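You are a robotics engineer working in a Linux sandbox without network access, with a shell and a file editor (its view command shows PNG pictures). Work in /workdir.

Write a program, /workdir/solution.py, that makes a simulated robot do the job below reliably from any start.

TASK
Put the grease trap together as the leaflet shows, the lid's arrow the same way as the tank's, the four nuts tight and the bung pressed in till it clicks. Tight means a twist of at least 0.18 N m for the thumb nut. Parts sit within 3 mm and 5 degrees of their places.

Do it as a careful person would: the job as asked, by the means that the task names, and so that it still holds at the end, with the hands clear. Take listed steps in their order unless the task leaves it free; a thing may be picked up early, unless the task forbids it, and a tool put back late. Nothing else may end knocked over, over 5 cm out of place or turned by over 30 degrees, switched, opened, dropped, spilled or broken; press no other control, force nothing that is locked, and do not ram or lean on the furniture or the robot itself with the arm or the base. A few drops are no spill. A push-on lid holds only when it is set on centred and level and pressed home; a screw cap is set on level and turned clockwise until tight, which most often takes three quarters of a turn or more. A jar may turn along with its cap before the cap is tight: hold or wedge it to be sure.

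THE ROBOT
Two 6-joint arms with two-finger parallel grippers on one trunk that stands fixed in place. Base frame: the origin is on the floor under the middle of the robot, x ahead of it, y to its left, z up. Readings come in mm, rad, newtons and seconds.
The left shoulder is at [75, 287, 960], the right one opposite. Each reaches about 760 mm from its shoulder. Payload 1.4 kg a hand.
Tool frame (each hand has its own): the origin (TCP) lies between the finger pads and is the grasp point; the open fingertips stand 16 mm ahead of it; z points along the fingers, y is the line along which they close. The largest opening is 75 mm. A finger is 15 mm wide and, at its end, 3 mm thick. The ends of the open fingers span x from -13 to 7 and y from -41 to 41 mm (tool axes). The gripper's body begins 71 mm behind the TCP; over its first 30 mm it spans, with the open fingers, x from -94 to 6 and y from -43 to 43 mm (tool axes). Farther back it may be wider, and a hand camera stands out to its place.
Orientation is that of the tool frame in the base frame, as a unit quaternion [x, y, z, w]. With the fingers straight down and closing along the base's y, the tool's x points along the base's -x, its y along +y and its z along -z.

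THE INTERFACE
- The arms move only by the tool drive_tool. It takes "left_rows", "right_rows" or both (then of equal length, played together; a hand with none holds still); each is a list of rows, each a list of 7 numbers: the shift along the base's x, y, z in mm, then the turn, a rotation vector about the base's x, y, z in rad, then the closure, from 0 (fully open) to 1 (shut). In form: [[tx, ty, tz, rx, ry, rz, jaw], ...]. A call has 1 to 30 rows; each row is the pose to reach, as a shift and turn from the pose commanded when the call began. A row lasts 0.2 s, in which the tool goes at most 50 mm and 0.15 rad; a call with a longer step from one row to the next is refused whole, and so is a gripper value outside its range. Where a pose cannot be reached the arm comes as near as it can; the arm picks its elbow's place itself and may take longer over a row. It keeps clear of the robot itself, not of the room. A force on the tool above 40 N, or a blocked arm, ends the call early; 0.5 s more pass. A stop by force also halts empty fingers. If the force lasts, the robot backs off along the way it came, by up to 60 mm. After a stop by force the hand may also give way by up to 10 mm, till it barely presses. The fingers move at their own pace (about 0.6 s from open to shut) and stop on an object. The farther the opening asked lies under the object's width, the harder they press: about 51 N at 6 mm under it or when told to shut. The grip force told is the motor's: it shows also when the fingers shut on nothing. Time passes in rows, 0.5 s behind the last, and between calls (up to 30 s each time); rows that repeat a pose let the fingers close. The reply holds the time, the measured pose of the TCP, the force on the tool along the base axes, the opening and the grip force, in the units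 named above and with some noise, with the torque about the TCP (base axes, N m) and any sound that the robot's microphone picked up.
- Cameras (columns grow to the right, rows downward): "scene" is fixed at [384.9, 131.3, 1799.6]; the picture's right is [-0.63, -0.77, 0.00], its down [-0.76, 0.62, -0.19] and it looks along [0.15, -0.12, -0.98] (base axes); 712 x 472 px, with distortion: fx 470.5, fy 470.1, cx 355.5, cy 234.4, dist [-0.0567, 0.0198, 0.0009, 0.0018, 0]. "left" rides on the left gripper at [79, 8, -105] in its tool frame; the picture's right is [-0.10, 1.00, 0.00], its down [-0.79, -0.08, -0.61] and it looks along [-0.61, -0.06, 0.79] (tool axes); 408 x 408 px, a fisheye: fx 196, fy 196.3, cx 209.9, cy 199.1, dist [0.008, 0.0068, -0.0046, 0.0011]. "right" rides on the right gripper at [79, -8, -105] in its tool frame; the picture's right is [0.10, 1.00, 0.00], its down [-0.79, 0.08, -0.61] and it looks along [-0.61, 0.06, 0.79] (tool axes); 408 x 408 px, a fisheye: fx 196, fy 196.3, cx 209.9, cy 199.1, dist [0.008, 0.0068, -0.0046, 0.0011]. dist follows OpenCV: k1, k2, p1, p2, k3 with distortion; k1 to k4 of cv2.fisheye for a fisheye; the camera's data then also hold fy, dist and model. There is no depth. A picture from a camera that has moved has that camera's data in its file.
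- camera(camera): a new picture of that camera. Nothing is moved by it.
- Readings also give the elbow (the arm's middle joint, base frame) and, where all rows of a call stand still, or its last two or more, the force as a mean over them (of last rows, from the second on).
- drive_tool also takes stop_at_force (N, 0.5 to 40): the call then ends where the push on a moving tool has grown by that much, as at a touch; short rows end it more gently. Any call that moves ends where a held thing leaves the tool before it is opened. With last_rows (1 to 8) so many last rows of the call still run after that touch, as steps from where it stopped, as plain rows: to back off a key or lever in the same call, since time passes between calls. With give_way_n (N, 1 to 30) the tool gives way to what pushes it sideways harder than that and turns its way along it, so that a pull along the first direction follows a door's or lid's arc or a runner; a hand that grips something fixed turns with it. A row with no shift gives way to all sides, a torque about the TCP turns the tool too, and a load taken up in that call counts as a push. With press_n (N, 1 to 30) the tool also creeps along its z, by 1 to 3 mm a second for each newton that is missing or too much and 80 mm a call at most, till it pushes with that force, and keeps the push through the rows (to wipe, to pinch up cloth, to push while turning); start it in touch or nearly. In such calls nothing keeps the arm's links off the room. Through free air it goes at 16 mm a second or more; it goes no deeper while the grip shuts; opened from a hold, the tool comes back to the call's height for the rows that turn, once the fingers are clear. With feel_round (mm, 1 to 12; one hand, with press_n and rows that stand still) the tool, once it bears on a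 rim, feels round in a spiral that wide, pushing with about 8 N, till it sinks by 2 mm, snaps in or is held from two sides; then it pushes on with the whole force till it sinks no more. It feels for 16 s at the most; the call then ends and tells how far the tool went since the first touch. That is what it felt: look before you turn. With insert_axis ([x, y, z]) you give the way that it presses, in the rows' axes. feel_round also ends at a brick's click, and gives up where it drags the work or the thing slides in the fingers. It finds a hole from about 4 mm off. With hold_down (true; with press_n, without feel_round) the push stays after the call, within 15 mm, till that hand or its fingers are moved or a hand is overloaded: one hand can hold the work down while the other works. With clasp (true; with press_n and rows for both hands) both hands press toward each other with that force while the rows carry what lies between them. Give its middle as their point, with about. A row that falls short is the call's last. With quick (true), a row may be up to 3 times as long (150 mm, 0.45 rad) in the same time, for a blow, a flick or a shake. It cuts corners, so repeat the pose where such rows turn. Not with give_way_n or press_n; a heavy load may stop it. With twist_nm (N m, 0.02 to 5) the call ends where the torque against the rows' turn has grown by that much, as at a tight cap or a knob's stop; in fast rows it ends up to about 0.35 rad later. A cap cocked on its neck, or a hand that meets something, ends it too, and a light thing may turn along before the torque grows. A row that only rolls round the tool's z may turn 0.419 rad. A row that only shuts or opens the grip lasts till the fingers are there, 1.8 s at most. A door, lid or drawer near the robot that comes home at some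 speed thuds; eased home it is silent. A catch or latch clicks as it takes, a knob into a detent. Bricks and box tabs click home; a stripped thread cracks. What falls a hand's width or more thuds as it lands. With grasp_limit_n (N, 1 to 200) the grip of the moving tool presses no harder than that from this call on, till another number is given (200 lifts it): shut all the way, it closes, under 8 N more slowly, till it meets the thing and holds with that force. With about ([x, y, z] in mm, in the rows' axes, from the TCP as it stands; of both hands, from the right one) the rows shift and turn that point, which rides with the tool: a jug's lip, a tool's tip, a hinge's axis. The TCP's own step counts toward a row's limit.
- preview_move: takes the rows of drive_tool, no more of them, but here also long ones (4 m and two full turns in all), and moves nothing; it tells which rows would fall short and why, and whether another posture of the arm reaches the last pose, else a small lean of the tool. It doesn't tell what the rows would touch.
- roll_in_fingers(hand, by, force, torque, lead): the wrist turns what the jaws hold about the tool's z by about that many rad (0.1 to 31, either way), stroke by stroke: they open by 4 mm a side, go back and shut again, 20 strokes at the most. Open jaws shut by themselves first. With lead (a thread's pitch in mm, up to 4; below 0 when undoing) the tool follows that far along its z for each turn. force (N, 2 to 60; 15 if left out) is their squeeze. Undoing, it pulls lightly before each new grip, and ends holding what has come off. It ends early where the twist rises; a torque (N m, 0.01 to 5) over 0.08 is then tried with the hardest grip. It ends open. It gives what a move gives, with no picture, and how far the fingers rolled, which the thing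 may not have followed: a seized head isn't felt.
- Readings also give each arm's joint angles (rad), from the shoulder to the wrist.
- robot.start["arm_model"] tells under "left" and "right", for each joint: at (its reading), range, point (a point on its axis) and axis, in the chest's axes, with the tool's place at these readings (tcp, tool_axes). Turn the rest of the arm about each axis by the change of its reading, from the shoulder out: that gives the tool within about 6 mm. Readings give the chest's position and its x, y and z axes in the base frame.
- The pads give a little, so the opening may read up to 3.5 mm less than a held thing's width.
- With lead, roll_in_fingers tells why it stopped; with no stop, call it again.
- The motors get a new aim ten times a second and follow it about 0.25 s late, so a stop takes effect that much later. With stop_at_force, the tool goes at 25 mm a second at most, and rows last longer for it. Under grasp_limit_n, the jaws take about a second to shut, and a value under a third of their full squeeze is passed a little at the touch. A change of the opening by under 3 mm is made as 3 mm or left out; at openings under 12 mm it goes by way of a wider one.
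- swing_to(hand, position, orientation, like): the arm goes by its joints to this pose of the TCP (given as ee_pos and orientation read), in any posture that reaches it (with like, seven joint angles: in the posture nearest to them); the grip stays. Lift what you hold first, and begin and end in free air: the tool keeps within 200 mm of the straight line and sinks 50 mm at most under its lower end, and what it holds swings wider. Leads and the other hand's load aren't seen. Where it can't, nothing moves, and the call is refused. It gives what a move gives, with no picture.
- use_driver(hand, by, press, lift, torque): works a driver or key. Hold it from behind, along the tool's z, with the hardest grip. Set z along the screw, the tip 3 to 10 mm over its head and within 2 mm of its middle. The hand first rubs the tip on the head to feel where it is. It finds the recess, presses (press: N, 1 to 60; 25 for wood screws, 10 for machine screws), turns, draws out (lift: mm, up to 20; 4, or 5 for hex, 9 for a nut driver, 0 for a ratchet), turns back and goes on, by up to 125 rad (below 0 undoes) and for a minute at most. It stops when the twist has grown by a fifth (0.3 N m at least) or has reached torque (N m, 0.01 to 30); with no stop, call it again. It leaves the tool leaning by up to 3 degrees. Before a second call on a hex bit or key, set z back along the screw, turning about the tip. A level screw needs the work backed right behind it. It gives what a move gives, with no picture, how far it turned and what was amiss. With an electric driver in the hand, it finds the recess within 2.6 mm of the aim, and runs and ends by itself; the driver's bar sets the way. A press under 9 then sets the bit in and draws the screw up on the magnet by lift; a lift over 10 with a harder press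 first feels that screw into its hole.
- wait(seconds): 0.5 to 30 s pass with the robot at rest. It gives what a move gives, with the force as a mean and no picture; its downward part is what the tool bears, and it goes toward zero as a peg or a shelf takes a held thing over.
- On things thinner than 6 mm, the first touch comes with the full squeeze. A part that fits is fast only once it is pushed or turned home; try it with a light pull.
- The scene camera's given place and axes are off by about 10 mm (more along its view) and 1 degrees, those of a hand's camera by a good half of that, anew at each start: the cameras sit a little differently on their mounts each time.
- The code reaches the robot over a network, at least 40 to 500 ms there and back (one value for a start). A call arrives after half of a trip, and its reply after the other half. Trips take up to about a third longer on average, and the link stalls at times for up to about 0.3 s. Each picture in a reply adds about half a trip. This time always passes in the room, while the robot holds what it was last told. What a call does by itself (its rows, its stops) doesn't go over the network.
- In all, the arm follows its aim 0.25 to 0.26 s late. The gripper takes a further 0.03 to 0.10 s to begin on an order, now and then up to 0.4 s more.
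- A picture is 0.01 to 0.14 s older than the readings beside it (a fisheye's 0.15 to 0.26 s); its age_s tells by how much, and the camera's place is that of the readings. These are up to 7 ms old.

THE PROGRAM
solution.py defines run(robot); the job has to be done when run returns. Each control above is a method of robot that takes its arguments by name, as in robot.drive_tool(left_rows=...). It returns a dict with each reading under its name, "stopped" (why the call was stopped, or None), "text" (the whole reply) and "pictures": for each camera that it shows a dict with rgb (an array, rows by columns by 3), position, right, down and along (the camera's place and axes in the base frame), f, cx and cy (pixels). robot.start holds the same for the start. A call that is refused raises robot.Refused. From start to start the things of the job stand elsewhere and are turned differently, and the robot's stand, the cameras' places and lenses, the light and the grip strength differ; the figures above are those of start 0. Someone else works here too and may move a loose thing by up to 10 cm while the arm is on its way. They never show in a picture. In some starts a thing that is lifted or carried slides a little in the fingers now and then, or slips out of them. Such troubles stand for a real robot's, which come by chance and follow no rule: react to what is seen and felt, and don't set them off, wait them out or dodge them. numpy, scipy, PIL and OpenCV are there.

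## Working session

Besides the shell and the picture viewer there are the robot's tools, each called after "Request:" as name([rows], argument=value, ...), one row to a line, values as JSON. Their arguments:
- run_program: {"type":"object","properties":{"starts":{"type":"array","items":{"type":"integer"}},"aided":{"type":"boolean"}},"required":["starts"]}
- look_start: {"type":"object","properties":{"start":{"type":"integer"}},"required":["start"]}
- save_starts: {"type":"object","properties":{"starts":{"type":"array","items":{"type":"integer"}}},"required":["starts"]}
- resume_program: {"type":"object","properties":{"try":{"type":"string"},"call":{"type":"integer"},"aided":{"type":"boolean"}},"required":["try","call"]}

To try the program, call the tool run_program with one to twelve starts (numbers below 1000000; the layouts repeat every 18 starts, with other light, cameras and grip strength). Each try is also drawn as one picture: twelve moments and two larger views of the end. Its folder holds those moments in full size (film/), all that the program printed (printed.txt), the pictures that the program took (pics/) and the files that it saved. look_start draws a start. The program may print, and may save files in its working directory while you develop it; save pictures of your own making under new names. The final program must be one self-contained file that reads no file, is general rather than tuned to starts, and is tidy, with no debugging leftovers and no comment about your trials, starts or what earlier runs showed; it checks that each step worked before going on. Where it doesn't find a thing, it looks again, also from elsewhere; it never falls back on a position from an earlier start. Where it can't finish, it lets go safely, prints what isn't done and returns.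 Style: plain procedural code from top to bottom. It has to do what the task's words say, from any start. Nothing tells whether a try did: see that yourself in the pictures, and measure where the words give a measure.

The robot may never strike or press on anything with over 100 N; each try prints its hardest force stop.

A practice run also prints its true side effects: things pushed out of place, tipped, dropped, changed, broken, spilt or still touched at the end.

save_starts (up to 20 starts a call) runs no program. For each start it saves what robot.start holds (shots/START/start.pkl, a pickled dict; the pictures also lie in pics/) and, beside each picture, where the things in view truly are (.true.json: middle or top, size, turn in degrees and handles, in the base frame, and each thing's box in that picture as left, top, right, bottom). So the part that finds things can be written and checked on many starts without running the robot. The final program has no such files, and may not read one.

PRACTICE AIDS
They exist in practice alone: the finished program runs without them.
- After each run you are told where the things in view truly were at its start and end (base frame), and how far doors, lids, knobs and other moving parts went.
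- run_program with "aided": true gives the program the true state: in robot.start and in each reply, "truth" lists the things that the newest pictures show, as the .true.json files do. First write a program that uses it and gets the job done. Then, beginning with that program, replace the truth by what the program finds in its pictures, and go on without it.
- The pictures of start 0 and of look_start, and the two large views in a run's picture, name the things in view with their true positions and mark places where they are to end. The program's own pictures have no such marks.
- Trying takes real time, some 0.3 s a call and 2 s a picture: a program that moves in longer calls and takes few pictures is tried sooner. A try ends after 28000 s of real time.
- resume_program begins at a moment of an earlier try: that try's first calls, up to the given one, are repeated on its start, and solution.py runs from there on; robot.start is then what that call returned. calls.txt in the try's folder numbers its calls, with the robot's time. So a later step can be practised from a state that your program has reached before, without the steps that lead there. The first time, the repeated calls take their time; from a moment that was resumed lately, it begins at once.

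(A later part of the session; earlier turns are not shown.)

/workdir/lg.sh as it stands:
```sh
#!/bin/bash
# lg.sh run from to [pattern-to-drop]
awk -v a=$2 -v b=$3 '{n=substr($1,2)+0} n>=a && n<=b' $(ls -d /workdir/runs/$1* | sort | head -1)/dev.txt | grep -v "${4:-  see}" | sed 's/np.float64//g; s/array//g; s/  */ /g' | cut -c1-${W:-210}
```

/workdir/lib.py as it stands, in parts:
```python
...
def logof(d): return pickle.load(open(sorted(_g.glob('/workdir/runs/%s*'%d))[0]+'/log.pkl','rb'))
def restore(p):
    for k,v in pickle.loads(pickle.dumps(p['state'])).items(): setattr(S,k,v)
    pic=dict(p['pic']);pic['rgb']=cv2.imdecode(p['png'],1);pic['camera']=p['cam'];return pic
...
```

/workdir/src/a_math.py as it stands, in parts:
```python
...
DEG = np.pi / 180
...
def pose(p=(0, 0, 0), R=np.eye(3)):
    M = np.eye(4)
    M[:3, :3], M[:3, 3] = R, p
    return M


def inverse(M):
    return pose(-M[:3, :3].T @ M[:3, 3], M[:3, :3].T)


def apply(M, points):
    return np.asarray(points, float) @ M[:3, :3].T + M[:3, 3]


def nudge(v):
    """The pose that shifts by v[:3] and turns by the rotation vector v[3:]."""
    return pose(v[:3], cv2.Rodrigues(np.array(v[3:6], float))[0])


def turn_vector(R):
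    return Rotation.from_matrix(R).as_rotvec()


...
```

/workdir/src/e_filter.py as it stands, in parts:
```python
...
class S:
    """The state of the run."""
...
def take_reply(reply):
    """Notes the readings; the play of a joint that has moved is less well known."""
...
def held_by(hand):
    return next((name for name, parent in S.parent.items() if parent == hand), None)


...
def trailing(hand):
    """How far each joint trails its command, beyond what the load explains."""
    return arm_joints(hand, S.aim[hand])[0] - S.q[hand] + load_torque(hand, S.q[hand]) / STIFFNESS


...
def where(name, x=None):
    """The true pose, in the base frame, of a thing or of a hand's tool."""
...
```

Request:
run_program(starts=[125,113,122,119,112,116], aided=true)

```text
start 125: the program ran to its end; ended at 947 s after 630 calls; force stops 0; side effects: gt nut is still touched; picture: runs/039_start125/film.png
truly, at the start (base frame, mm): grease trap tank middle [450.0, 365.0, 818.0], turned -42.0 degrees; perforated screen middle [682.0, 190.0, 797.0], turned -42.0 degrees; arched baffle middle [608.0, 256.0, 798.0], turned -42.0 degrees; low weir middle [645.0, 223.0, 788.0], turned -42.0 degrees; crumb strainer middle [533.0, 134.0, 798.0], turned 48.0 degrees; outlet pipe middle [615.0, 61.0, 792.0], turned -42.0 degrees; trap lid middle [226.0, 507.0, 768.0], turned 48.0 degrees; thumb nut middle [259.0, 338.0, 761.0], turned -42.0 degrees; thumb nut middle [303.0, 298.0, 761.0], turned -42.0 degrees; thumb nut middle [348.0, 258.0, 761.0], turned -42.0 degrees; thumb nut middle [393.0, 218.0, 761.0], turned -42.0 degrees; inspection bung middle [438.0, 178.0, 765.0], turned -42.0 degrees; white parts board middle [422.0, 333.0, 754.0], turned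 -42.0 degrees
truly, at the end (base frame, mm): grease trap tank middle [449.0, 365.0, 818.0], turned -42.0 degrees; outlet pipe middle [512.0, 309.0, 810.0], turned -57.0 degrees; trap lid middle [449.0, 366.0, 881.0], turned -42.0 degrees; thumb nut middle [259.0, 338.0, 761.0], turned -42.0 degrees; thumb nut middle [303.0, 298.0, 761.0], turned -42.0 degrees; thumb nut middle [583.0, 350.0, 893.0], turned -12.0 degrees; inspection bung middle [438.0, 178.0, 765.0], turned -42.0 degrees; grease trap leaflet middle [715.0, 499.0, 873.0], turned -52.0 degrees; white parts board middle [422.0, 333.0, 754.0], turned -42.0 degrees
screen: the screen does not sit in its place
nut 3: tightened with 0.31 N m
far right nut: the nut does not find its stud
far right nut: the nut does not find its stud
far right nut: the nut does not find its stud
far right nut: the nut does not find its stud
far right nut: the nut does not find its stud
far right nut: the nut does not find its stud
EXC SystemExit()

start 113: the program ran to its end; ended at 1655 s after 989 calls; force stops 2, the hardest at 40 N; side effects: gt lid is still touched; picture: runs/039_start113/film.png
truly, at the start (base frame, mm): grease trap tank middle [561.0, -44.0, 818.0], turned -90.0 degrees; perforated screen middle [585.0, -334.0, 797.0], turned -90.0 degrees; arched baffle middle [585.0, -234.0, 798.0], turned -90.0 degrees; low weir middle [585.0, -284.0, 788.0], turned -90.0 degrees; crumb strainer middle [444.0, -259.0, 798.0], turned 0.0 degrees; outlet pipe middle [444.0, -369.0, 792.0], turned -90.0 degrees; trap lid middle [519.0, 218.0, 768.0], turned 0.0 degrees; thumb nut middle [414.0, 81.0, 761.0], turned -90.0 degrees; thumb nut middle [414.0, 21.0, 761.0], turned -90.0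 degrees; thumb nut middle [414.0, -39.0, 761.0], turned -90.0 degrees; thumb nut middle [414.0, -99.0, 761.0], turned -90.0 degrees; inspection bung middle [414.0, -159.0, 765.0], turned -90.0 degrees; white parts board middle [519.0, -44.0, 754.0], turned -90.0 degrees
truly, at the end (base frame, mm): grease trap tank middle [559.0, -46.0, 818.0], turned -91.0 degrees; outlet pipe middle [558.0, -130.0, 810.0], turned -121.0 degrees; trap lid middle [560.0, -46.0, 881.0], turned -91.0 degrees; thumb nut middle [635.0, 61.0, 880.0], turned -151.0 degrees; thumb nut middle [631.0, -155.0, 880.0], turned -159.0 degrees; thumb nut middle [458.0, -79.0, 761.0], turned -99.0 degrees; thumb nut middle [483.0, -152.0, 880.0], turned 149.0 degrees; inspection bung middle [416.0, -160.0, 765.0], turned -90.0 degrees; white parts board middle [520.0, -44.0, 754.0], turned -90.0 degrees; grease trap leaflet middle [842.0, -166.0, 873.0], turned -110.0 degrees
nut 1: tightened with 0.55 N m
far right nut: the nut 3 has moved
nut 2: tightened with 0.50 N m
nut 4: tightened with 0.53 N m
near left nut: the left arm was stopped: stopped in row 1 (left hand): the arm was blocked (hand on something outside); the commanded pose is now the measured one
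near left nut: the left arm was stopped: stopped in row 1 (left hand): the force on the tool passed its limit at 40 N (the readings are from after the stop); the commanded pose is now the measured one
near left nut: the left arm was stopped: stopped in row 17 (left hand): the arm was blocked (hand on something outside); the commanded pose is now the measured one
near left nut: the left arm was stopped: stopped in row 17 (left hand): the arm was blocked (hand on something outside); the commanded pose is now the measured one
near left nut: the left arm was stopped: stopped in row 17 (left hand): the arm was blocked (hand on something outside); the commanded pose is now the measured one
near left nut: the left arm was stopped: stopped in row 15 (left hand): the force on the tool passed its limit at 40 N (the readings are from after the stop); the commanded pose is now the measured one
EXC SystemExit()

start 122: the program ran to its end; ended at 1456 s after 802 calls; force stops 0; side effects: none; picture: runs/039_start122/film.png
truly, at the start (base frame, mm): grease trap tank middle [472.0, 393.0, 818.0], turned -37.0 degrees; perforated screen middle [719.0, 240.0, 797.0], turned -37.0 degrees; arched baffle middle [638.0, 299.0, 798.0], turned -37.0 degrees; low weir middle [679.0, 270.0, 788.0], turned -37.0 degrees; crumb strainer middle [575.0, 171.0, 798.0], turned 53.0 degrees; outlet pipe middle [663.0, 106.0, 792.0], turned -37.0 degrees; trap lid middle [236.0, 516.0, 768.0], turned 53.0 degrees; thumb nut middle [284.0, 350.0, 761.0], turned -37.0 degrees; thumb nut middle [332.0, 314.0, 761.0], turned -37.0 degrees; thumb nut middle [380.0, 278.0, 761.0], turned -37.0 degrees; thumb nut middle [428.0, 242.0, 761.0], turned -37.0 degrees; inspection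 bung middle [476.0, 207.0, 765.0], turned -37.0 degrees; white parts board middle [447.0, 360.0, 754.0], turned -37.0 degrees
truly, at the end (base frame, mm): grease trap tank middle [471.0, 393.0, 818.0], turned -37.0 degrees; trap lid middle [471.0, 393.0, 881.0], turned -37.0 degrees; thumb nut middle [341.0, 399.0, 880.0], turned -24.0 degrees; thumb nut middle [514.0, 270.0, 880.0], turned -55.0 degrees; thumb nut middle [602.0, 388.0, 880.0], turned -54.0 degrees; thumb nut middle [429.0, 517.0, 880.0], turned -24.0 degrees; inspection bung middle [535.0, 345.0, 878.0], turned -7.0 degrees; white parts board middle [447.0, 360.0, 754.0], turned -37.0 degrees; tart middle [200.0, 741.0, 754.0], turned -168.0 degrees
lid: the lid has shifted in the fingers
nut 4: tightened with 0.52 N m
nut 3: tightened with 0.57 N m
nut 2: tightened with 0.50 N m
nut 1: tightened with 0.38 N m
The grease trap is put together.

start 119: the program ran to its end; ended at 1459 s after 916 calls; force stops 0; side effects: none; picture: runs/039_start119/film.png
truly, at the start (base frame, mm): grease trap tank middle [445.0, -15.0, 818.0], turned -87.0 degrees; perforated screen middle [486.0, -303.0, 797.0], turned -87.0 degrees; arched baffle middle [480.0, -203.0, 798.0], turned -87.0 degrees; low weir middle [483.0, -253.0, 788.0], turned -87.0 degrees; crumb strainer middle [341.0, -237.0, 798.0], turned 3.0 degrees; outlet pipe middle [347.0, -346.0, 792.0], turned -87.0 degrees; trap lid middle [388.0, 244.0, 768.0], turned 3.0 degrees; thumb nut middle [291.0, 101.0, 761.0], turned -87.0 degrees; thumb nut middle [295.0, 41.0, 761.0], turned -87.0 degrees; thumb nut middle [298.0, -19.0, 761.0], turned -87.0 degrees; thumb nut middle [302.0, -79.0, 761.0], turned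 -87.0 degrees; inspection bung middle [305.0, -138.0, 765.0], turned -87.0 degrees; white parts board middle [403.0, -18.0, 754.0], turned -87.0 degrees
truly, at the end (base frame, mm): grease trap tank middle [445.0, -15.0, 818.0], turned -87.0 degrees; trap lid middle [444.0, -16.0, 881.0], turned -87.0 degrees; thumb nut middle [524.0, -119.0, 880.0], turned 178.0 degrees; thumb nut middle [365.0, 89.0, 880.0], turned -88.0 degrees; thumb nut middle [376.0, -127.0, 880.0], turned 163.0 degrees; thumb nut middle [513.0, 96.0, 880.0], turned -73.0 degrees; inspection bung middle [449.0, -95.0, 877.0], turned -143.0 degrees; tart middle [516.0, 433.0, 754.0], turned 147.0 degrees; tart middle [516.0, 516.0, 754.0], turned 90.0 degrees; tart middle [600.0, 433.0, 754.0], turned -99.0 degrees; pizza box left front ear middle [481.0, 664.0, 741.0], turned to -0.0 degrees (shut 90.0, open 0.0); baking tray middle [600.0, 474.0, 744.0], turned 90.0 degrees; tart middle [600.0, 516.0, 754.0], turned -156.0 degrees
truly, parts that move: pizza box left front ear turns from 90 (shut) to 0 (open) degrees: -0 at the start, -0 to -0 on the way, -0 at the end
screen: the screen does not enter its slot
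nut 4: tightened with 0.53 N m
nut 1: tightened with 0.42 N m
nut 3: tightened with 0.42 N m
nut 2: tightened with 0.45 N m
bung: the bung does not find its hole
bung: the bung does not find its hole
bung: the bung does not find its hole
bung: the bung is not in the fingers
bung: the bung does not click in
The grease trap is put together.

start 112: the program ran to its end; ended at 1279 s after 653 calls; force stops 6, the hardest at 48 N; side effects: gt lid is still touched; picture: runs/039_start112/film.png
truly, at the start (base frame, mm): grease trap tank middle [446.0, 362.0, 818.0], turned -46.0 degrees; perforated screen middle [665.0, 171.0, 797.0], turned -46.0 degrees; arched baffle middle [595.0, 243.0, 798.0], turned -46.0 degrees; low weir middle [630.0, 207.0, 788.0], turned -46.0 degrees; crumb strainer middle [511.0, 127.0, 798.0], turned 44.0 degrees; outlet pipe middle [588.0, 48.0, 792.0], turned -46.0 degrees; trap lid middle [233.0, 521.0, 768.0], turned 44.0 degrees; thumb nut middle [253.0, 350.0, 761.0], turned -46.0 degrees; thumb nut middle [295.0, 307.0, 761.0], turned -46.0 degrees; thumb nut middle [337.0, 264.0, 761.0], turned -46.0 degrees; thumb nut middle [378.0, 221.0, 761.0], turned -46.0 degrees; inspection bung middle [420.0, 177.0, 765.0], turned -46.0 degrees; white parts board middle [415.0, 333.0, 754.0], turned -46.0 degrees
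truly, at the end (base frame, mm): grease trap tank middle [445.0, 362.0, 818.0], turned -46.0 degrees; outlet pipe middle [504.0, 302.0, 810.0], turned -46.0 degrees; trap lid middle [446.0, 363.0, 881.0], turned -46.0 degrees; thumb nut middle [574.0, 336.0, 880.0], turned 154.0 degrees; thumb nut middle [467.0, 233.0, 880.0], turned -69.0 degrees; thumb nut middle [377.0, 305.0, 761.0], turned -46.0 degrees; thumb nut middle [423.0, 492.0, 880.0], turned -23.0 degrees; inspection bung middle [420.0, 178.0, 765.0], turned -46.0 degrees; white parts board middle [415.0, 333.0, 754.0], turned -46.0 degrees; grease trap leaflet middle [740.0, 555.0, 873.0], turned -51.0 degrees
nut 4: tightened with 0.42 N m
far right nut: the nut 3 has moved
nut 1: tightened with 0.40 N m
nut 2: tightened with 0.47 N m
near left nut: the left arm was stopped: stopped in row 1 (left hand): the force on the tool passed its limit at 41 N (the readings are from after the stop); the commanded pose is now the measured one
near left nut: the left arm was stopped: stopped in row 7 (left hand): the force on the tool passed its limit at 45 N (the readings are from after the stop); the commanded pose is now the measured one
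near left nut: the left arm was stopped: stopped in row 7 (left hand): the force on the tool passed its limit at 47 N (the readings are from after the stop); the commanded pose is now the measured one
near left nut: the left arm was stopped: stopped in row 7 (left hand): the force on the tool passed its limit at 48 N (the readings are from after the stop); the commanded pose is now the measured one
near left nut: the left arm was stopped: stopped in row 5 (left hand): the force on the tool passed its limit at 40 N (the readings are from after the stop); the commanded pose is now the measured one
near left nut: the left arm was stopped: stopped in row 6 (left hand): the force on the tool passed its limit at 43 N (the readings are from after the stop); the commanded pose is now the measured one
EXC SystemExit()

start 116: the program ran to its end; ended at 384 s after 261 calls; force stops 0; side effects: gt weir is still touched; picture: runs/039_start116/film.png
truly, at the start (base frame, mm): grease trap tank middle [491.0, 412.0, 818.0], turned -50.0 degrees; perforated screen middle [698.0, 207.0, 797.0], turned -50.0 degrees; arched baffle middle [633.0, 283.0, 798.0], turned -50.0 degrees; low weir middle [665.0, 245.0, 788.0], turned -50.0 degrees; crumb strainer middle [542.0, 173.0, 798.0], turned 40.0 degrees; outlet pipe middle [613.0, 89.0, 792.0], turned -50.0 degrees; trap lid middle [289.0, 584.0, 768.0], turned 40.0 degrees; thumb nut middle [298.0, 412.0, 761.0], turned -50.0 degrees; thumb nut middle [337.0, 366.0, 761.0], turned -50.0 degrees; thumb nut middle [376.0, 321.0, 761.0], turned -50.0 degrees; thumb nut middle [415.0, 275.0, 761.0], turned -50.0 degrees; inspection bung middle [454.0, 229.0, 765.0], turned -50.0 degrees; white parts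 board middle [459.0, 385.0, 754.0], turned -50.0 degrees
truly, at the end (base frame, mm): grease trap tank middle [491.0, 412.0, 818.0], turned -50.0 degrees; perforated screen middle [468.0, 438.0, 815.0], turned -49.0 degrees; arched baffle middle [498.0, 404.0, 816.0], turned -49.0 degrees; low weir middle [530.0, 364.0, 878.0], turned -50.0 degrees; crumb strainer middle [542.0, 173.0, 798.0], turned 40.0 degrees; outlet pipe middle [613.0, 89.0, 792.0], turned -50.0 degrees; trap lid middle [289.0, 584.0, 768.0], turned 40.0 degrees; thumb nut middle [376.0, 321.0, 761.0], turned -50.0 degrees; thumb nut middle [415.0, 275.0, 761.0], turned -50.0 degrees; inspection bung middle [454.0, 229.0, 765.0], turned -50.0 degrees; white parts board middle [459.0, 385.0, 754.0], turned -50.0 degrees; grease trap leaflet middle [641.0, 686.0, 873.0], turned -45.0 degrees
weir: the weir does not enter its slot
weir: the weir does not enter its slot
weir: the weir does not enter its slot
weir: the weir does not enter its slot
weir: the weir does not enter its slot
weir: the weir does not enter its slot
weir: the weir does not enter its slot
EXC SystemExit()
```

```bash
cd /workdir; grep -h "== \|TROUBLE\|] left \|!!" runs/039_start116/dev.txt | cut -c1-120 | head -30; W=190 ./lg.sh 039_start116 90 175 "^ \|^$\|  see" | sed 's/ F \[.*open/ open/; s/ lag \[.*//; s/\.00//g'
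```

```text
[0] == done finding the kit t=0 real=4
[0] == done bringing the tank within reach t=0 real=4
[15] == round screen t=30 real=33
[20] == took screen t=36 real=39
[40] left True [0.4 0.7 0.1]
[40] == done screen t=71 real=72
[50] == round baffle t=88 real=85
[54] == took baffle t=93 real=90
[76] left True [0.2 1.1 0.2]
[76] == done baffle t=129 real=121
[85] == round weir t=144 real=134
[89] == took weir t=150 real=138
[104] TROUBLE weir the weir does not enter its slot
[104] == trouble weir t=176 real=160
[121] TROUBLE weir the weir does not enter its slot
[121] == trouble weir t=200 real=180
[136] TROUBLE weir the weir does not enter its slot
[136] == trouble weir t=223 real=201
[187] TROUBLE weir the weir does not enter its slot
[187] == trouble weir t=284 real=249
[204] TROUBLE weir the weir does not enter its slot
[204] == trouble weir t=308 real=271
[224] TROUBLE weir the weir does not enter its slot
[224] == trouble weir t=336 real=294
[261] TROUBLE weir the weir does not enter its slot
[261] == trouble weir t=383 real=333
[92] load weir (98 0.80 22.7 [-0.5 1. 1.4 0. 0.4 0.3]) (94 0.81 25.4 [-0.4 1.8 2.3 1.1 0.3 0.3])
[92] SLID
[92] holds 2.46 -10.28 -12.64
[92] truth weir [ 54.7 -0.2 152. ] yaw 1 tilt 9 | belief [ 54.6 1. 155. ] yaw 0.6 tilt 9.7
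[94] load weir (96 0.86 30.1 [-0.1 -0.6 -0.4 -0.7 0.1 0. ]) (96 0.86 30.5 [-0.1 -0.6 -0.4 -0.8 0.1 0. ])
[94] truth weir [ 56.7 0.7 128. ] yaw 0 tilt 8 | belief [ 56. 1.8 130.8] yaw 0.1 tilt 8.7
[98] load weir (96 0.87 30.9 [-0.1 -0.7 -0.5 -0.9 0.1 0. ]) (97 0.86 30.7 [-0.1 -0.6 -0.5 -0.8 0.1 0.1])
[98] truth weir [ 54.8 -1.6 126. ] yaw 0 tilt 7 | belief [ 54.6 -0.1 128.7] yaw -0.1 tilt 8.0
[104] truth weir [61.7 0.4 85. ] yaw 0 tilt 2 | belief [61.2 2.2 87.7] yaw -0.2 tilt 1.6
[104] in slot [ 6.9 -57.4 69. 7.3 62.6 70.5] open 2 grip 50.20
[104] TROUBLE weir the weir does not enter its slot
[104] == trouble weir t=176 real=160
[105] holds 2.46 -10.28 -12.63
[108] load weir (98 0.83 28.5 [-0.1 0.7 0.2 0.6 0.1 0.1]) (97 0.84 29.2 [-0.1 1.1 0.4 0.9 0.1 0.1])
[108] truth weir [ 54.5 1.2 149. ] yaw 0 tilt 8 | belief [ 54.4 3. 152.3] yaw 0.0 tilt 8.5
[110] load weir (98 0.86 31.3 [-0.1 -0.6 -0.5 -0.7 0.1 0. ]) (98 0.86 31.0 [-0.1 -0.4 -0.5 -0.6 0.2 0. ])
[110] truth weir [ 53.1 1.1 126. ] yaw 1 tilt 8 | belief [ 53. 2.2 129.2] yaw 0.4 tilt 8.6
[115] load weir (96 0.85 29.2 [-0.1 -0.6 -0.3 -0.8 0.2 -0. ]) (97 0.86 30.3 [-0.1 -1. -0.4 -1.2 0.2 -0. ])
[115] truth weir [ 55.4 -0.8 122. ] yaw 0 tilt 8 | belief [ 55.7 0.5 125.3] yaw 0.1 tilt 8.5
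[121] truth weir [ 60.1 3.1 109. ] yaw 1 tilt 3 | belief [ 59.5 4.8 111.6] yaw 0.4 tilt 3.2
[121] in slot [ 5.7 -53.3 90.5 4.8 66.6 96.8] open 2 grip 49.70
[121] TROUBLE weir the weir does not enter its slot
[121] == trouble weir t=200 real=180
[122] holds 2.46 -10.29 -12.64
[125] load weir (99 0.81 27.6 [-0.1 0.3 -0.1 0.1 0.1 0.1]) (99 0.83 28.9 [-0.1 0.8 0.1 0.6 0.1 0.2])
[125] truth weir [ 56. 1.3 151. ] yaw 0 tilt 8 | belief [ 55.7 2.1 153.9] yaw 0.1 tilt 8.5
[127] load weir (96 0.86 30.5 [-0.1 -0.8 -0.5 -1. 0.2 0. ]) (99 0.86 31.3 [-0.1 -0.2 -0.2 -0.4 0.1 0.1])
[127] truth weir [ 55.3 0.6 126. ] yaw 0 tilt 8 | belief [ 55.4 1.9 129.1] yaw -0.1 tilt 8.5
[130] load weir (96 0.86 30.3 [-0.1 -0.6 -0.4 -0.8 0.2 0. ]) (98 0.86 31.0 [-0.2 -0.3 -0.2 -0.5 0.1 0.1])
[130] truth weir [ 54.8 -1.6 124. ] yaw 0 tilt 7 | belief [ 54.3 0.1 126.8] yaw 0.2 tilt 8.0
[136] truth weir [61.7 0.4 86. ] yaw 0 tilt 2 | belief [60.9 2.2 88.5] yaw -0.1 tilt 2.0
[136] in slot [ 7. -57.1 69.4 7. 62.9 71.7] open 2 grip 50.20
[136] TROUBLE weir the weir does not enter its slot
[136] == trouble weir t=223 real=201
[140] load weir (94 0.75 20.2 [ 0.6 5.5 2.9 4.8 -0.3 -0.1]) (87 0.77 19.7 [ 0.8 4.9 2.7 4. -0.3 -0.3])
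[140] truth weir [-113.3 -2.8 141. ] yaw 0 tilt 1 | belief [-113.3 -0.5 144.8] yaw 0.0 tilt 0.6
[142] load weir (99 0.74 21.2 [ 0.2 4.5 2.5 3.9 -0.1 0.1]) (92 0.76 22.6 [ 0.1 2.1 1.6 1.7 -0. 0. ])
[142] truth weir [-114.1 -2.2 125. ] yaw 0 tilt 1 | belief [-114. 0.9 128.1] yaw 0.0 tilt 0.3
[145] truth weir [-114.1 -2.2 113. ] yaw 0 tilt 0 | belief [-113.9 1.2 116.1] yaw -0.2 tilt 0.8
[146] truth weir [-114.1 -2.2 113. ] yaw 0 tilt 0 | belief [-113.9 1.5 114. ] yaw 0.0 tilt 0.0
[147] closing in [ 3.8 0. -3.8 -1.5 -0.1 -1.1] open 11.90 grip 0
[152] closing in [ 0.5 -0.7 0.5 -0.5 -0.8 -0.4] open 11.90 grip 0
[157] closing in [-1.3 0. 0.2 -0.8 -1.2 -0.1] open 11.90 grip 0.10
[158] closed in [ 0.5 -0.8 -0.1 -0.1 -0.7 0.2]
[159] shut open 2 grip 49.60
[160] lifted 0 31.62 [-5.6 -1.3 -0.8 0.3 -1.1 -0.2] open 2 grip 49.50
[163] load weir (109 0.84 31.4 [-0.2 -1.8 -0.7 -0.6 0.3 0.1]) (103 0.82 29.6 [-0.1 2.1 -0. 2.2 0.2 0.2])
[163] truth weir [ 56.3 -2.9 150. ] yaw 0 tilt 9 | belief [ 56.6 2.1 151.9] yaw -0.2 tilt 8.5
[165] load weir (110 0.85 33.1 [-0.3 -1.3 -0.6 -0.5 0.5 0. ]) (101 0.86 30.9 [-0.3 -0.7 -1.2 -0.6 0.5 0. ])
[165] truth weir [ 55.7 -3.6 126. ] yaw 0 tilt 9 | belief [ 55.3 1.5 128.4] yaw -0.1 tilt 8.4
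[170] load weir (103 0.85 31.1 [-0.4 -0.2 -0.4 0. 0.4 0.2]) (101 0.84 30.5 [-0.3 0.3 -0.4 0.3 0.4 0.2])
[170] truth weir [ 55.7 -3.6 126. ] yaw 0 tilt 9 | belief [ 55.5 1. 127.9] yaw -0.0 tilt 8.4
[175] load weir (103 0.84 31.1 [-0.3 -0.1 -0.3 0. 0.4 0.2]) (100 0.85 30.8 [-0.3 -0.5 -0.7 -0.5 0.4 0.1])
[175] truth weir [ 55.8 -5.1 125. ] yaw 0 tilt 9 | belief [ 55.4 0.9 127.4] yaw 0.0 tilt 8.4
```

```bash
cd /workdir; grep "plan\|closed in\|lifted" runs/039_start116/dev.txt | sed 's/ F \[.*open/ open/; s/ lag \[.*//; s/\.00//g' | head -9 | cut -c1-200; cat > s44.py <<'EOF'
"""pose of held thing in tank frame after each call, using the state of the last picture before"""
exec(open("lib.py").read())
import sys
np.set_printoptions(precision=1,suppress=True,linewidth=220)
L=logof(sys.argv[1]);a,b=int(sys.argv[2]),int(sys.argv[3]);hand=sys.argv[4];pts=eval(sys.argv[5])
p=[p for p in L['pics'] if p['n']<=a][-1];restore(p);name=held_by(hand)
for c in L['calls']:
    if a<c['n']<=b and c['name']=='drive_tool':
        rows=np.array(c['k'][hand+'_rows']);st=S.aim[hand];r=rows[-1]
        S.aim[hand]=pose(st[:3,3]+r[:3],nudge(np.r_[0,0,0,r[3:6]])[:3,:3]@st[:3,:3]);take_reply(c['out'])
        M=inverse(where('tank'))@(where(name) if name else where(hand))
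        print(c['n'],len(rows),apply(M,pts).ravel(),'rot',turn_vector(M[:3,:3])/DEG,'F',where('tank')[:3,:3].T@c['out'][hand+'_contact_force'],'lag',(trailing(hand)*1e3).round(),'q',S.q[hand].round(2) if len(sys.argv)>6 else '',c['out']['stopped'] or '')
EOF
python3 s44.py 039_start116 98 104 left "[(0,-60.8,0),(0,60.8,0)]" q; python3 s44.py 039_start116 115 121 left "[(0,-60.8,0),(0,60.8,0)]";python3 s44.py 039_start116 130 136 left "[(0,-60.8,0),(0,60.8,0)]"
```

```text
[0] plan screen -4.47 left lean -2.5 [ -3.3 -30.   74.9] 56 take reach/room 8 4 short 12 leave reach/room [112, 159] -1.40
[4] plan screen -4.80 left lean 0.0 [  0. -42.  75.] 72 take reach/room 33 5.80 short 24 leave reach/room [60, 94] -0.90
[15] closed in [-0.1  0.3 -0.4  0.   0.5  0.3]
[17] lifted 0 19.26 [ 6.3 -1.3  2.  -0.   0.1 -0.2] open 2.40 grip 50.30
[18] lifted 1.50 28.97 [-2.6 -1.8 -0.4 -0.  -0.4 -0.5] open 2.40 grip 49.80
[40] plan baffle 20.56 left lean 0.0 [ 0.  0. 71.] 40 take reach/room 19 6.30 short 0 leave reach/room [154, 110] 13.80
[50] closed in [ 0.6  0.4 -0.3 -0.1  0.   0.1]
[52] lifted 0 24.71 [ 1.5 -1.5  0.4  0.1 -0.3 -0.1] open 2 grip 50.10
[76] plan weir -6.45 left lean 0.0 [  0. -30.  57.] 52 take reach/room 30 3.70 short 28 leave reach/room [180, 156] -0.90
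99 3 [ 57.3 -53.2 108.9  56.8  67.1 126.6] rot [ 8.3 -0.5  0.2] F [-1.2 -0.7  0.7] lag [-1. 10. 12.  3. -1.  1.] q [0.1 0.2 2.1 0.  2.2 0.5] 
100 14 [ 54.6 -57.2 102.   55.2  63.3 117.9] rot [ 7.5  0.3 -0.2] F [2.  1.7 0.4] lag [ -1.  -7.   3.  21. -14.   5.] q [0.1 0.3 2.1 0.  2.2 0.5] 
101 8 [ 58.7 -58.  108.7  58.1  63.1 120. ] rot [ 5.3 -0.9  0.2] F [-3.1 -3.1 -0.3] lag [ -4.  21. -11.  35. -15.  13.] q [0.1 0.3 2.  0.1 2.1 0.6] 
102 14 [ 60.6 -59.4 108.5  60.8  61.8 118.2] rot [ 4.6 -1.  -0.1] F [-0.9 -0.6  2. ] lag [ -2.  10.  14.  41. -29.   3.] q [0.1 0.3 2.  0.1 2.1 0.6] 
103 11 [ 61.8 -58.1  87.   62.1  63.5  88.6] rot [ 0.8 -1.4 -0.1] F [1.6 1.9 0.5] lag [-7. 14. 14. 11. -0. -7.] q [0.  0.3 2.  0.1 2.1 0.6] 
116 2 [ 57.2 -53.5 109.9  56.9  66.7 128.1] rot [ 8.6 -0.3  0.1] F [-1.5 -2.4  0. ] lag [ -7.  12.   9.   6. -12.   7.] q  
117 14 [ 54.9 -57.  103.   55.6  63.5 118.9] rot [ 7.6  0.2 -0.3] F [1.3 1.5 0.3] lag [  0.  -5.   4.  20. -12.   4.] q  
118 8 [ 58.6 -58.3 108.7  57.5  62.8 119.7] rot [ 5.2 -0.6  0.5] F [-2.2 -1.5  0. ] lag [ -6.  17.  -3.  24. -21.   9.] q  
119 14 [ 58.3 -57.7 108.7  57.5  63.5 118.6] rot [ 4.7 -1.1  0.3] F [ 0.1 -0.5  3.1] lag [  1.  11.  12.  44. -32.   1.] q  
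120 11 [ 60.6 -53.8 108.5  59.5  67.7 114.9] rot [ 3.  -1.1  0.5] F [-1.1 -7.8 11. ] lag [-14.  54.  31. -16. -34.   1.] q  
131 3 [ 53.8 -52.7 108.4  53.4  67.6 126. ] rot [ 8.3 -0.   0.2] F [2.8 1.  0.3] lag [ 5. 11.  8.  5. -2. -2.] q  
132 14 [ 54.8 -57.9 101.5  55.3  62.7 116.8] rot [ 7.3  0.2 -0.2] F [ 1.5  1.  -0.3] lag [ -0.  -8.   5.  16. -11.   1.] q  
133 9 [ 58.8 -58.1 108.7  57.7  63.  120.3] rot [ 5.5 -0.9  0.5] F [ 0.8 -1.4  0.1] lag [ -6.  20. -11.  36. -22.  10.] q  
134 14 [ 59.7 -59.1 108.5  59.3  62.1 118.2] rot [ 4.6 -1.1  0.1] F [0.3 0.1 3.5] lag [ -1.  11.  13.  41. -31.  -0.] q  
135 11 [ 61.7 -57.7  87.6  61.5  63.9  90. ] rot [ 1.2 -1.6  0.1] F [-0.1 -1.   1.2] lag [-8. 18.  7. 20. -5. -9.] q  
```

```bash
cd /workdir; f(){ W=170 ./lg.sh $1 $2 $3 "^ \|^$\|  see" | sed 's/ F \[.*open/ open/; s/ lag \[.*//; s/\.00//g'; }; grep -h "TROUBLE" runs/039_start119/dev.txt runs/039_start125/dev.txt | head -12; echo; f 039_start119 20 45; echo; f 039_start125 20 70
```

```text
[48] TROUBLE screen the screen does not enter its slot
[758] TROUBLE bung the bung does not find its hole
[787] TROUBLE bung the bung does not find its hole
[808] TROUBLE bung the bung does not find its hole
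[831] TROUBLE bung the bung is not in the fingers
[886] TROUBLE bung the bung does not click in
[48] TROUBLE screen the screen does not sit in its place
[491] TROUBLE far right nut the nut does not find its stud
[521] TROUBLE far right nut the nut does not find its stud
[544] TROUBLE far right nut the nut does not find its stud
[577] TROUBLE far right nut the nut does not find its stud
[611] TROUBLE far right nut the nut does not find its stud

[21] load screen (134 0.82 31.6 [ 0. 0. -0.3 0.2 0.1 -0.2]) (135 0.81 32.3 [-0. -3.1 -3.8 -2.3 -0. -0.1])
[21] truth screen [-35.3 -5.2 143. ] yaw 0 tilt 7 | belief [-35.3 -4.1 144. ] yaw -0.1 tilt 7.2
[23] load screen (132 0.83 33.4 [ 0. 0.1 -0.3 0.2 -0. -0.1]) (136 0.83 35.0 [ 0. -4.6 -4.9 -3.3 -0.2 0.1])
[23] SLID
[23] holds 5.71 8.31 8.57
[23] truth screen [-35.3 -4.2 123. ] yaw 1 tilt 7 | belief [-35.1 -4.7 119. ] yaw 0.3 tilt 4.2
[28] load screen (136 0.78 28.7 [-0. 0.7 0.1 0.3 -0. -0.1]) (137 0.79 32.6 [-0.1 -1.7 -1.6 -1.2 -0. -0. ])
[28] SLID
[28] holds 7.59 8.31 8.61
[28] truth screen [-37.1 -0.1 134. ] yaw 0 tilt 10 | belief [-36.6 -0.5 128.2] yaw -0.2 tilt 5.8
[33] load screen (137 0.75 26.3 [ 0.1 -0.6 -0.1 -0.2 -0.2 0.1]) (135 0.79 31.9 [ 0.1 2.1 1.8 1.5 -0.1 0. ])
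[33] SLID
[33] holds 5.45 8.31 8.57
[33] truth screen [-37.1 -0.1 136. ] yaw 0 tilt 11 | belief [-36.8 0.6 132.1] yaw 0.0 tilt 8.0
[38] load screen (135 0.79 28.8 [-0.1 1. 0.2 0.4 0. -0.1]) (135 0.79 31.1 [-0.1 1.4 0.8 0.8 0.1 -0.1])
[38] truth screen [-36.2 -2.1 136. ] yaw 0 tilt 10 | belief [-36.2 -2.2 132.4] yaw -0.7 tilt 7.8

[23] closing in [ 1.9 0.7 0. 0.2 -0.7 -0.2] open 26.20 grip 0.10
[23] closed in [ 1.9 0.7 0. 0.2 -0.7 -0.2]
[23] == round screen t=37 real=36
[24] shut open 2.40 grip 54
[25] lifted 0 20.99 [ 5. 0.5 1. 0.2 -0.1 0.2] open 2.40 grip 53.70
[27] load screen (80 0.84 23.5 [ 0.1 0.5 -0.2 0.2 0.1 0.1]) (117 0.77 23.1 [ 0.2 3.4 1.2 2.4 -0. 0. ])
[27] truth screen [289.1 18.1 27. ] yaw 0 tilt 1 | belief [290.2 18. 26.2] yaw -0.5 tilt 0.6
[27] == took screen t=42 real=41
[30] load screen (114 0.77 19.8 [ 0.2 0.5 0.4 0.1 -0. 0.1]) (114 0.77 20.4 [ 0.3 2.6 1.4 1.5 -0.1 0.1])
[30] truth screen [-35.7 -5.2 144. ] yaw 0 tilt 7 | belief [-36. -1.3 145.6] yaw 0.3 tilt 7.7
[32] load screen (114 0.78 20.7 [ 0.2 0.1 -0.6 0.1 -0. 0. ]) (117 0.77 21.1 [ 0.2 1.3 -0.4 0.8 -0. 0.1])
[32] truth screen [-35.8 -6.6 123. ] yaw 0 tilt 7 | belief [-36. -3. 125.3] yaw -0.2 tilt 8.0
[34] load screen (114 0.76 20.1 [ 0.1 0.3 -0.1 0.1 0. 0. ]) (115 0.75 20.0 [0.2 2.3 0.7 1.5 0. 0. ])
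[34] truth screen [-36.3 -4.5 125. ] yaw 0 tilt 8 | belief [-35.9 -1.4 127.4] yaw 0.0 tilt 8.3
[40] truth screen [-35.5 -2.4 83. ] yaw 0 tilt 1 | belief [-35.9 0.8 84. ] yaw 0.3 tilt 0.1
[40] in slot [ -0.5 -59.1 65.9 -1.2 60.9 66.1] open 2.40 grip 53.50
[42] truth screen [-34.8 -1.7 40. ] yaw 0 tilt 1 | belief [-35.4 1.4 41. ] yaw 0.3 tilt 0.4
[42] down 24 0 [ 1.6 23. 0. ] open 2.40 grip 54.30
[46] truth screen [-34.8 -1.7 18. ] yaw 0 tilt 0 | belief [-35.9 -0.7 24.3] yaw -0.4 tilt 1.6
[46] left True [0.2 6.4 1.6]
[48] truth screen [-34.8 -1.7 18. ] yaw 0 tilt 0 | belief [-34.4 -0.8 25.6] yaw 0.2 tilt 0.5
[48] left True [0.6 7.6 0.5]
[48] TROUBLE screen the screen does not sit in its place
[48] == trouble screen t=77 real=73
[50] plan screen 24.10 left lean 0.0 [ 0. 0. 69.] 16 take reach/room 143 10.40 short 0 leave reach/room [145, 83] 8.90
[54] truth screen [-34.8 -1.7 18. ] yaw 0 tilt 0 | belief [-34.8 -0.9 25. ] yaw -0.5 tilt 0.4
[56] closing in [ 2.6 0.1 2. -0.1 0.3 0.5] open 14.40 grip 0
[61] closing in [ 1.8 0.6 0.6 -0. 0.2 -0.3] open 14.40 grip 0
[65] closing in [ 0.4 0. -0.9 0.3 -0.2 0.1] open 14.40 grip 0.10
[65] closed in [ 0.4 0. -0.9 0.3 -0.2 0.1]
[65] == round screen t=100 real=89
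[66] shut open 2.60 grip 54.40
[67] lifted 0 23.33 [ 0.2 1.3 2.7 -0.2 0.1 -0.3] open 2.60 grip 54.10
[67] truth screen [-34.8 -1.7 18. ] yaw 0 tilt 0 | belief [-36.1 0. 47.9] yaw -0.2 tilt 0.3
[67] == took screen t=103 real=93
[70] load screen (120 0.79 24.8 [-0.5 -1.1 -0.7 -0.4 0.1 0.1]) (117 0.82 27.7 [-0.3 0.4 -7.1 -0.3 0.3 0. ])
[70] SLID
[70] holds 7.87 8.13 8.36
[70] truth screen [-37.8 -4.4 140. ] yaw 0 tilt 7 | belief [-37.4 -2.1 139.8] yaw -0.0 tilt 7.0
```

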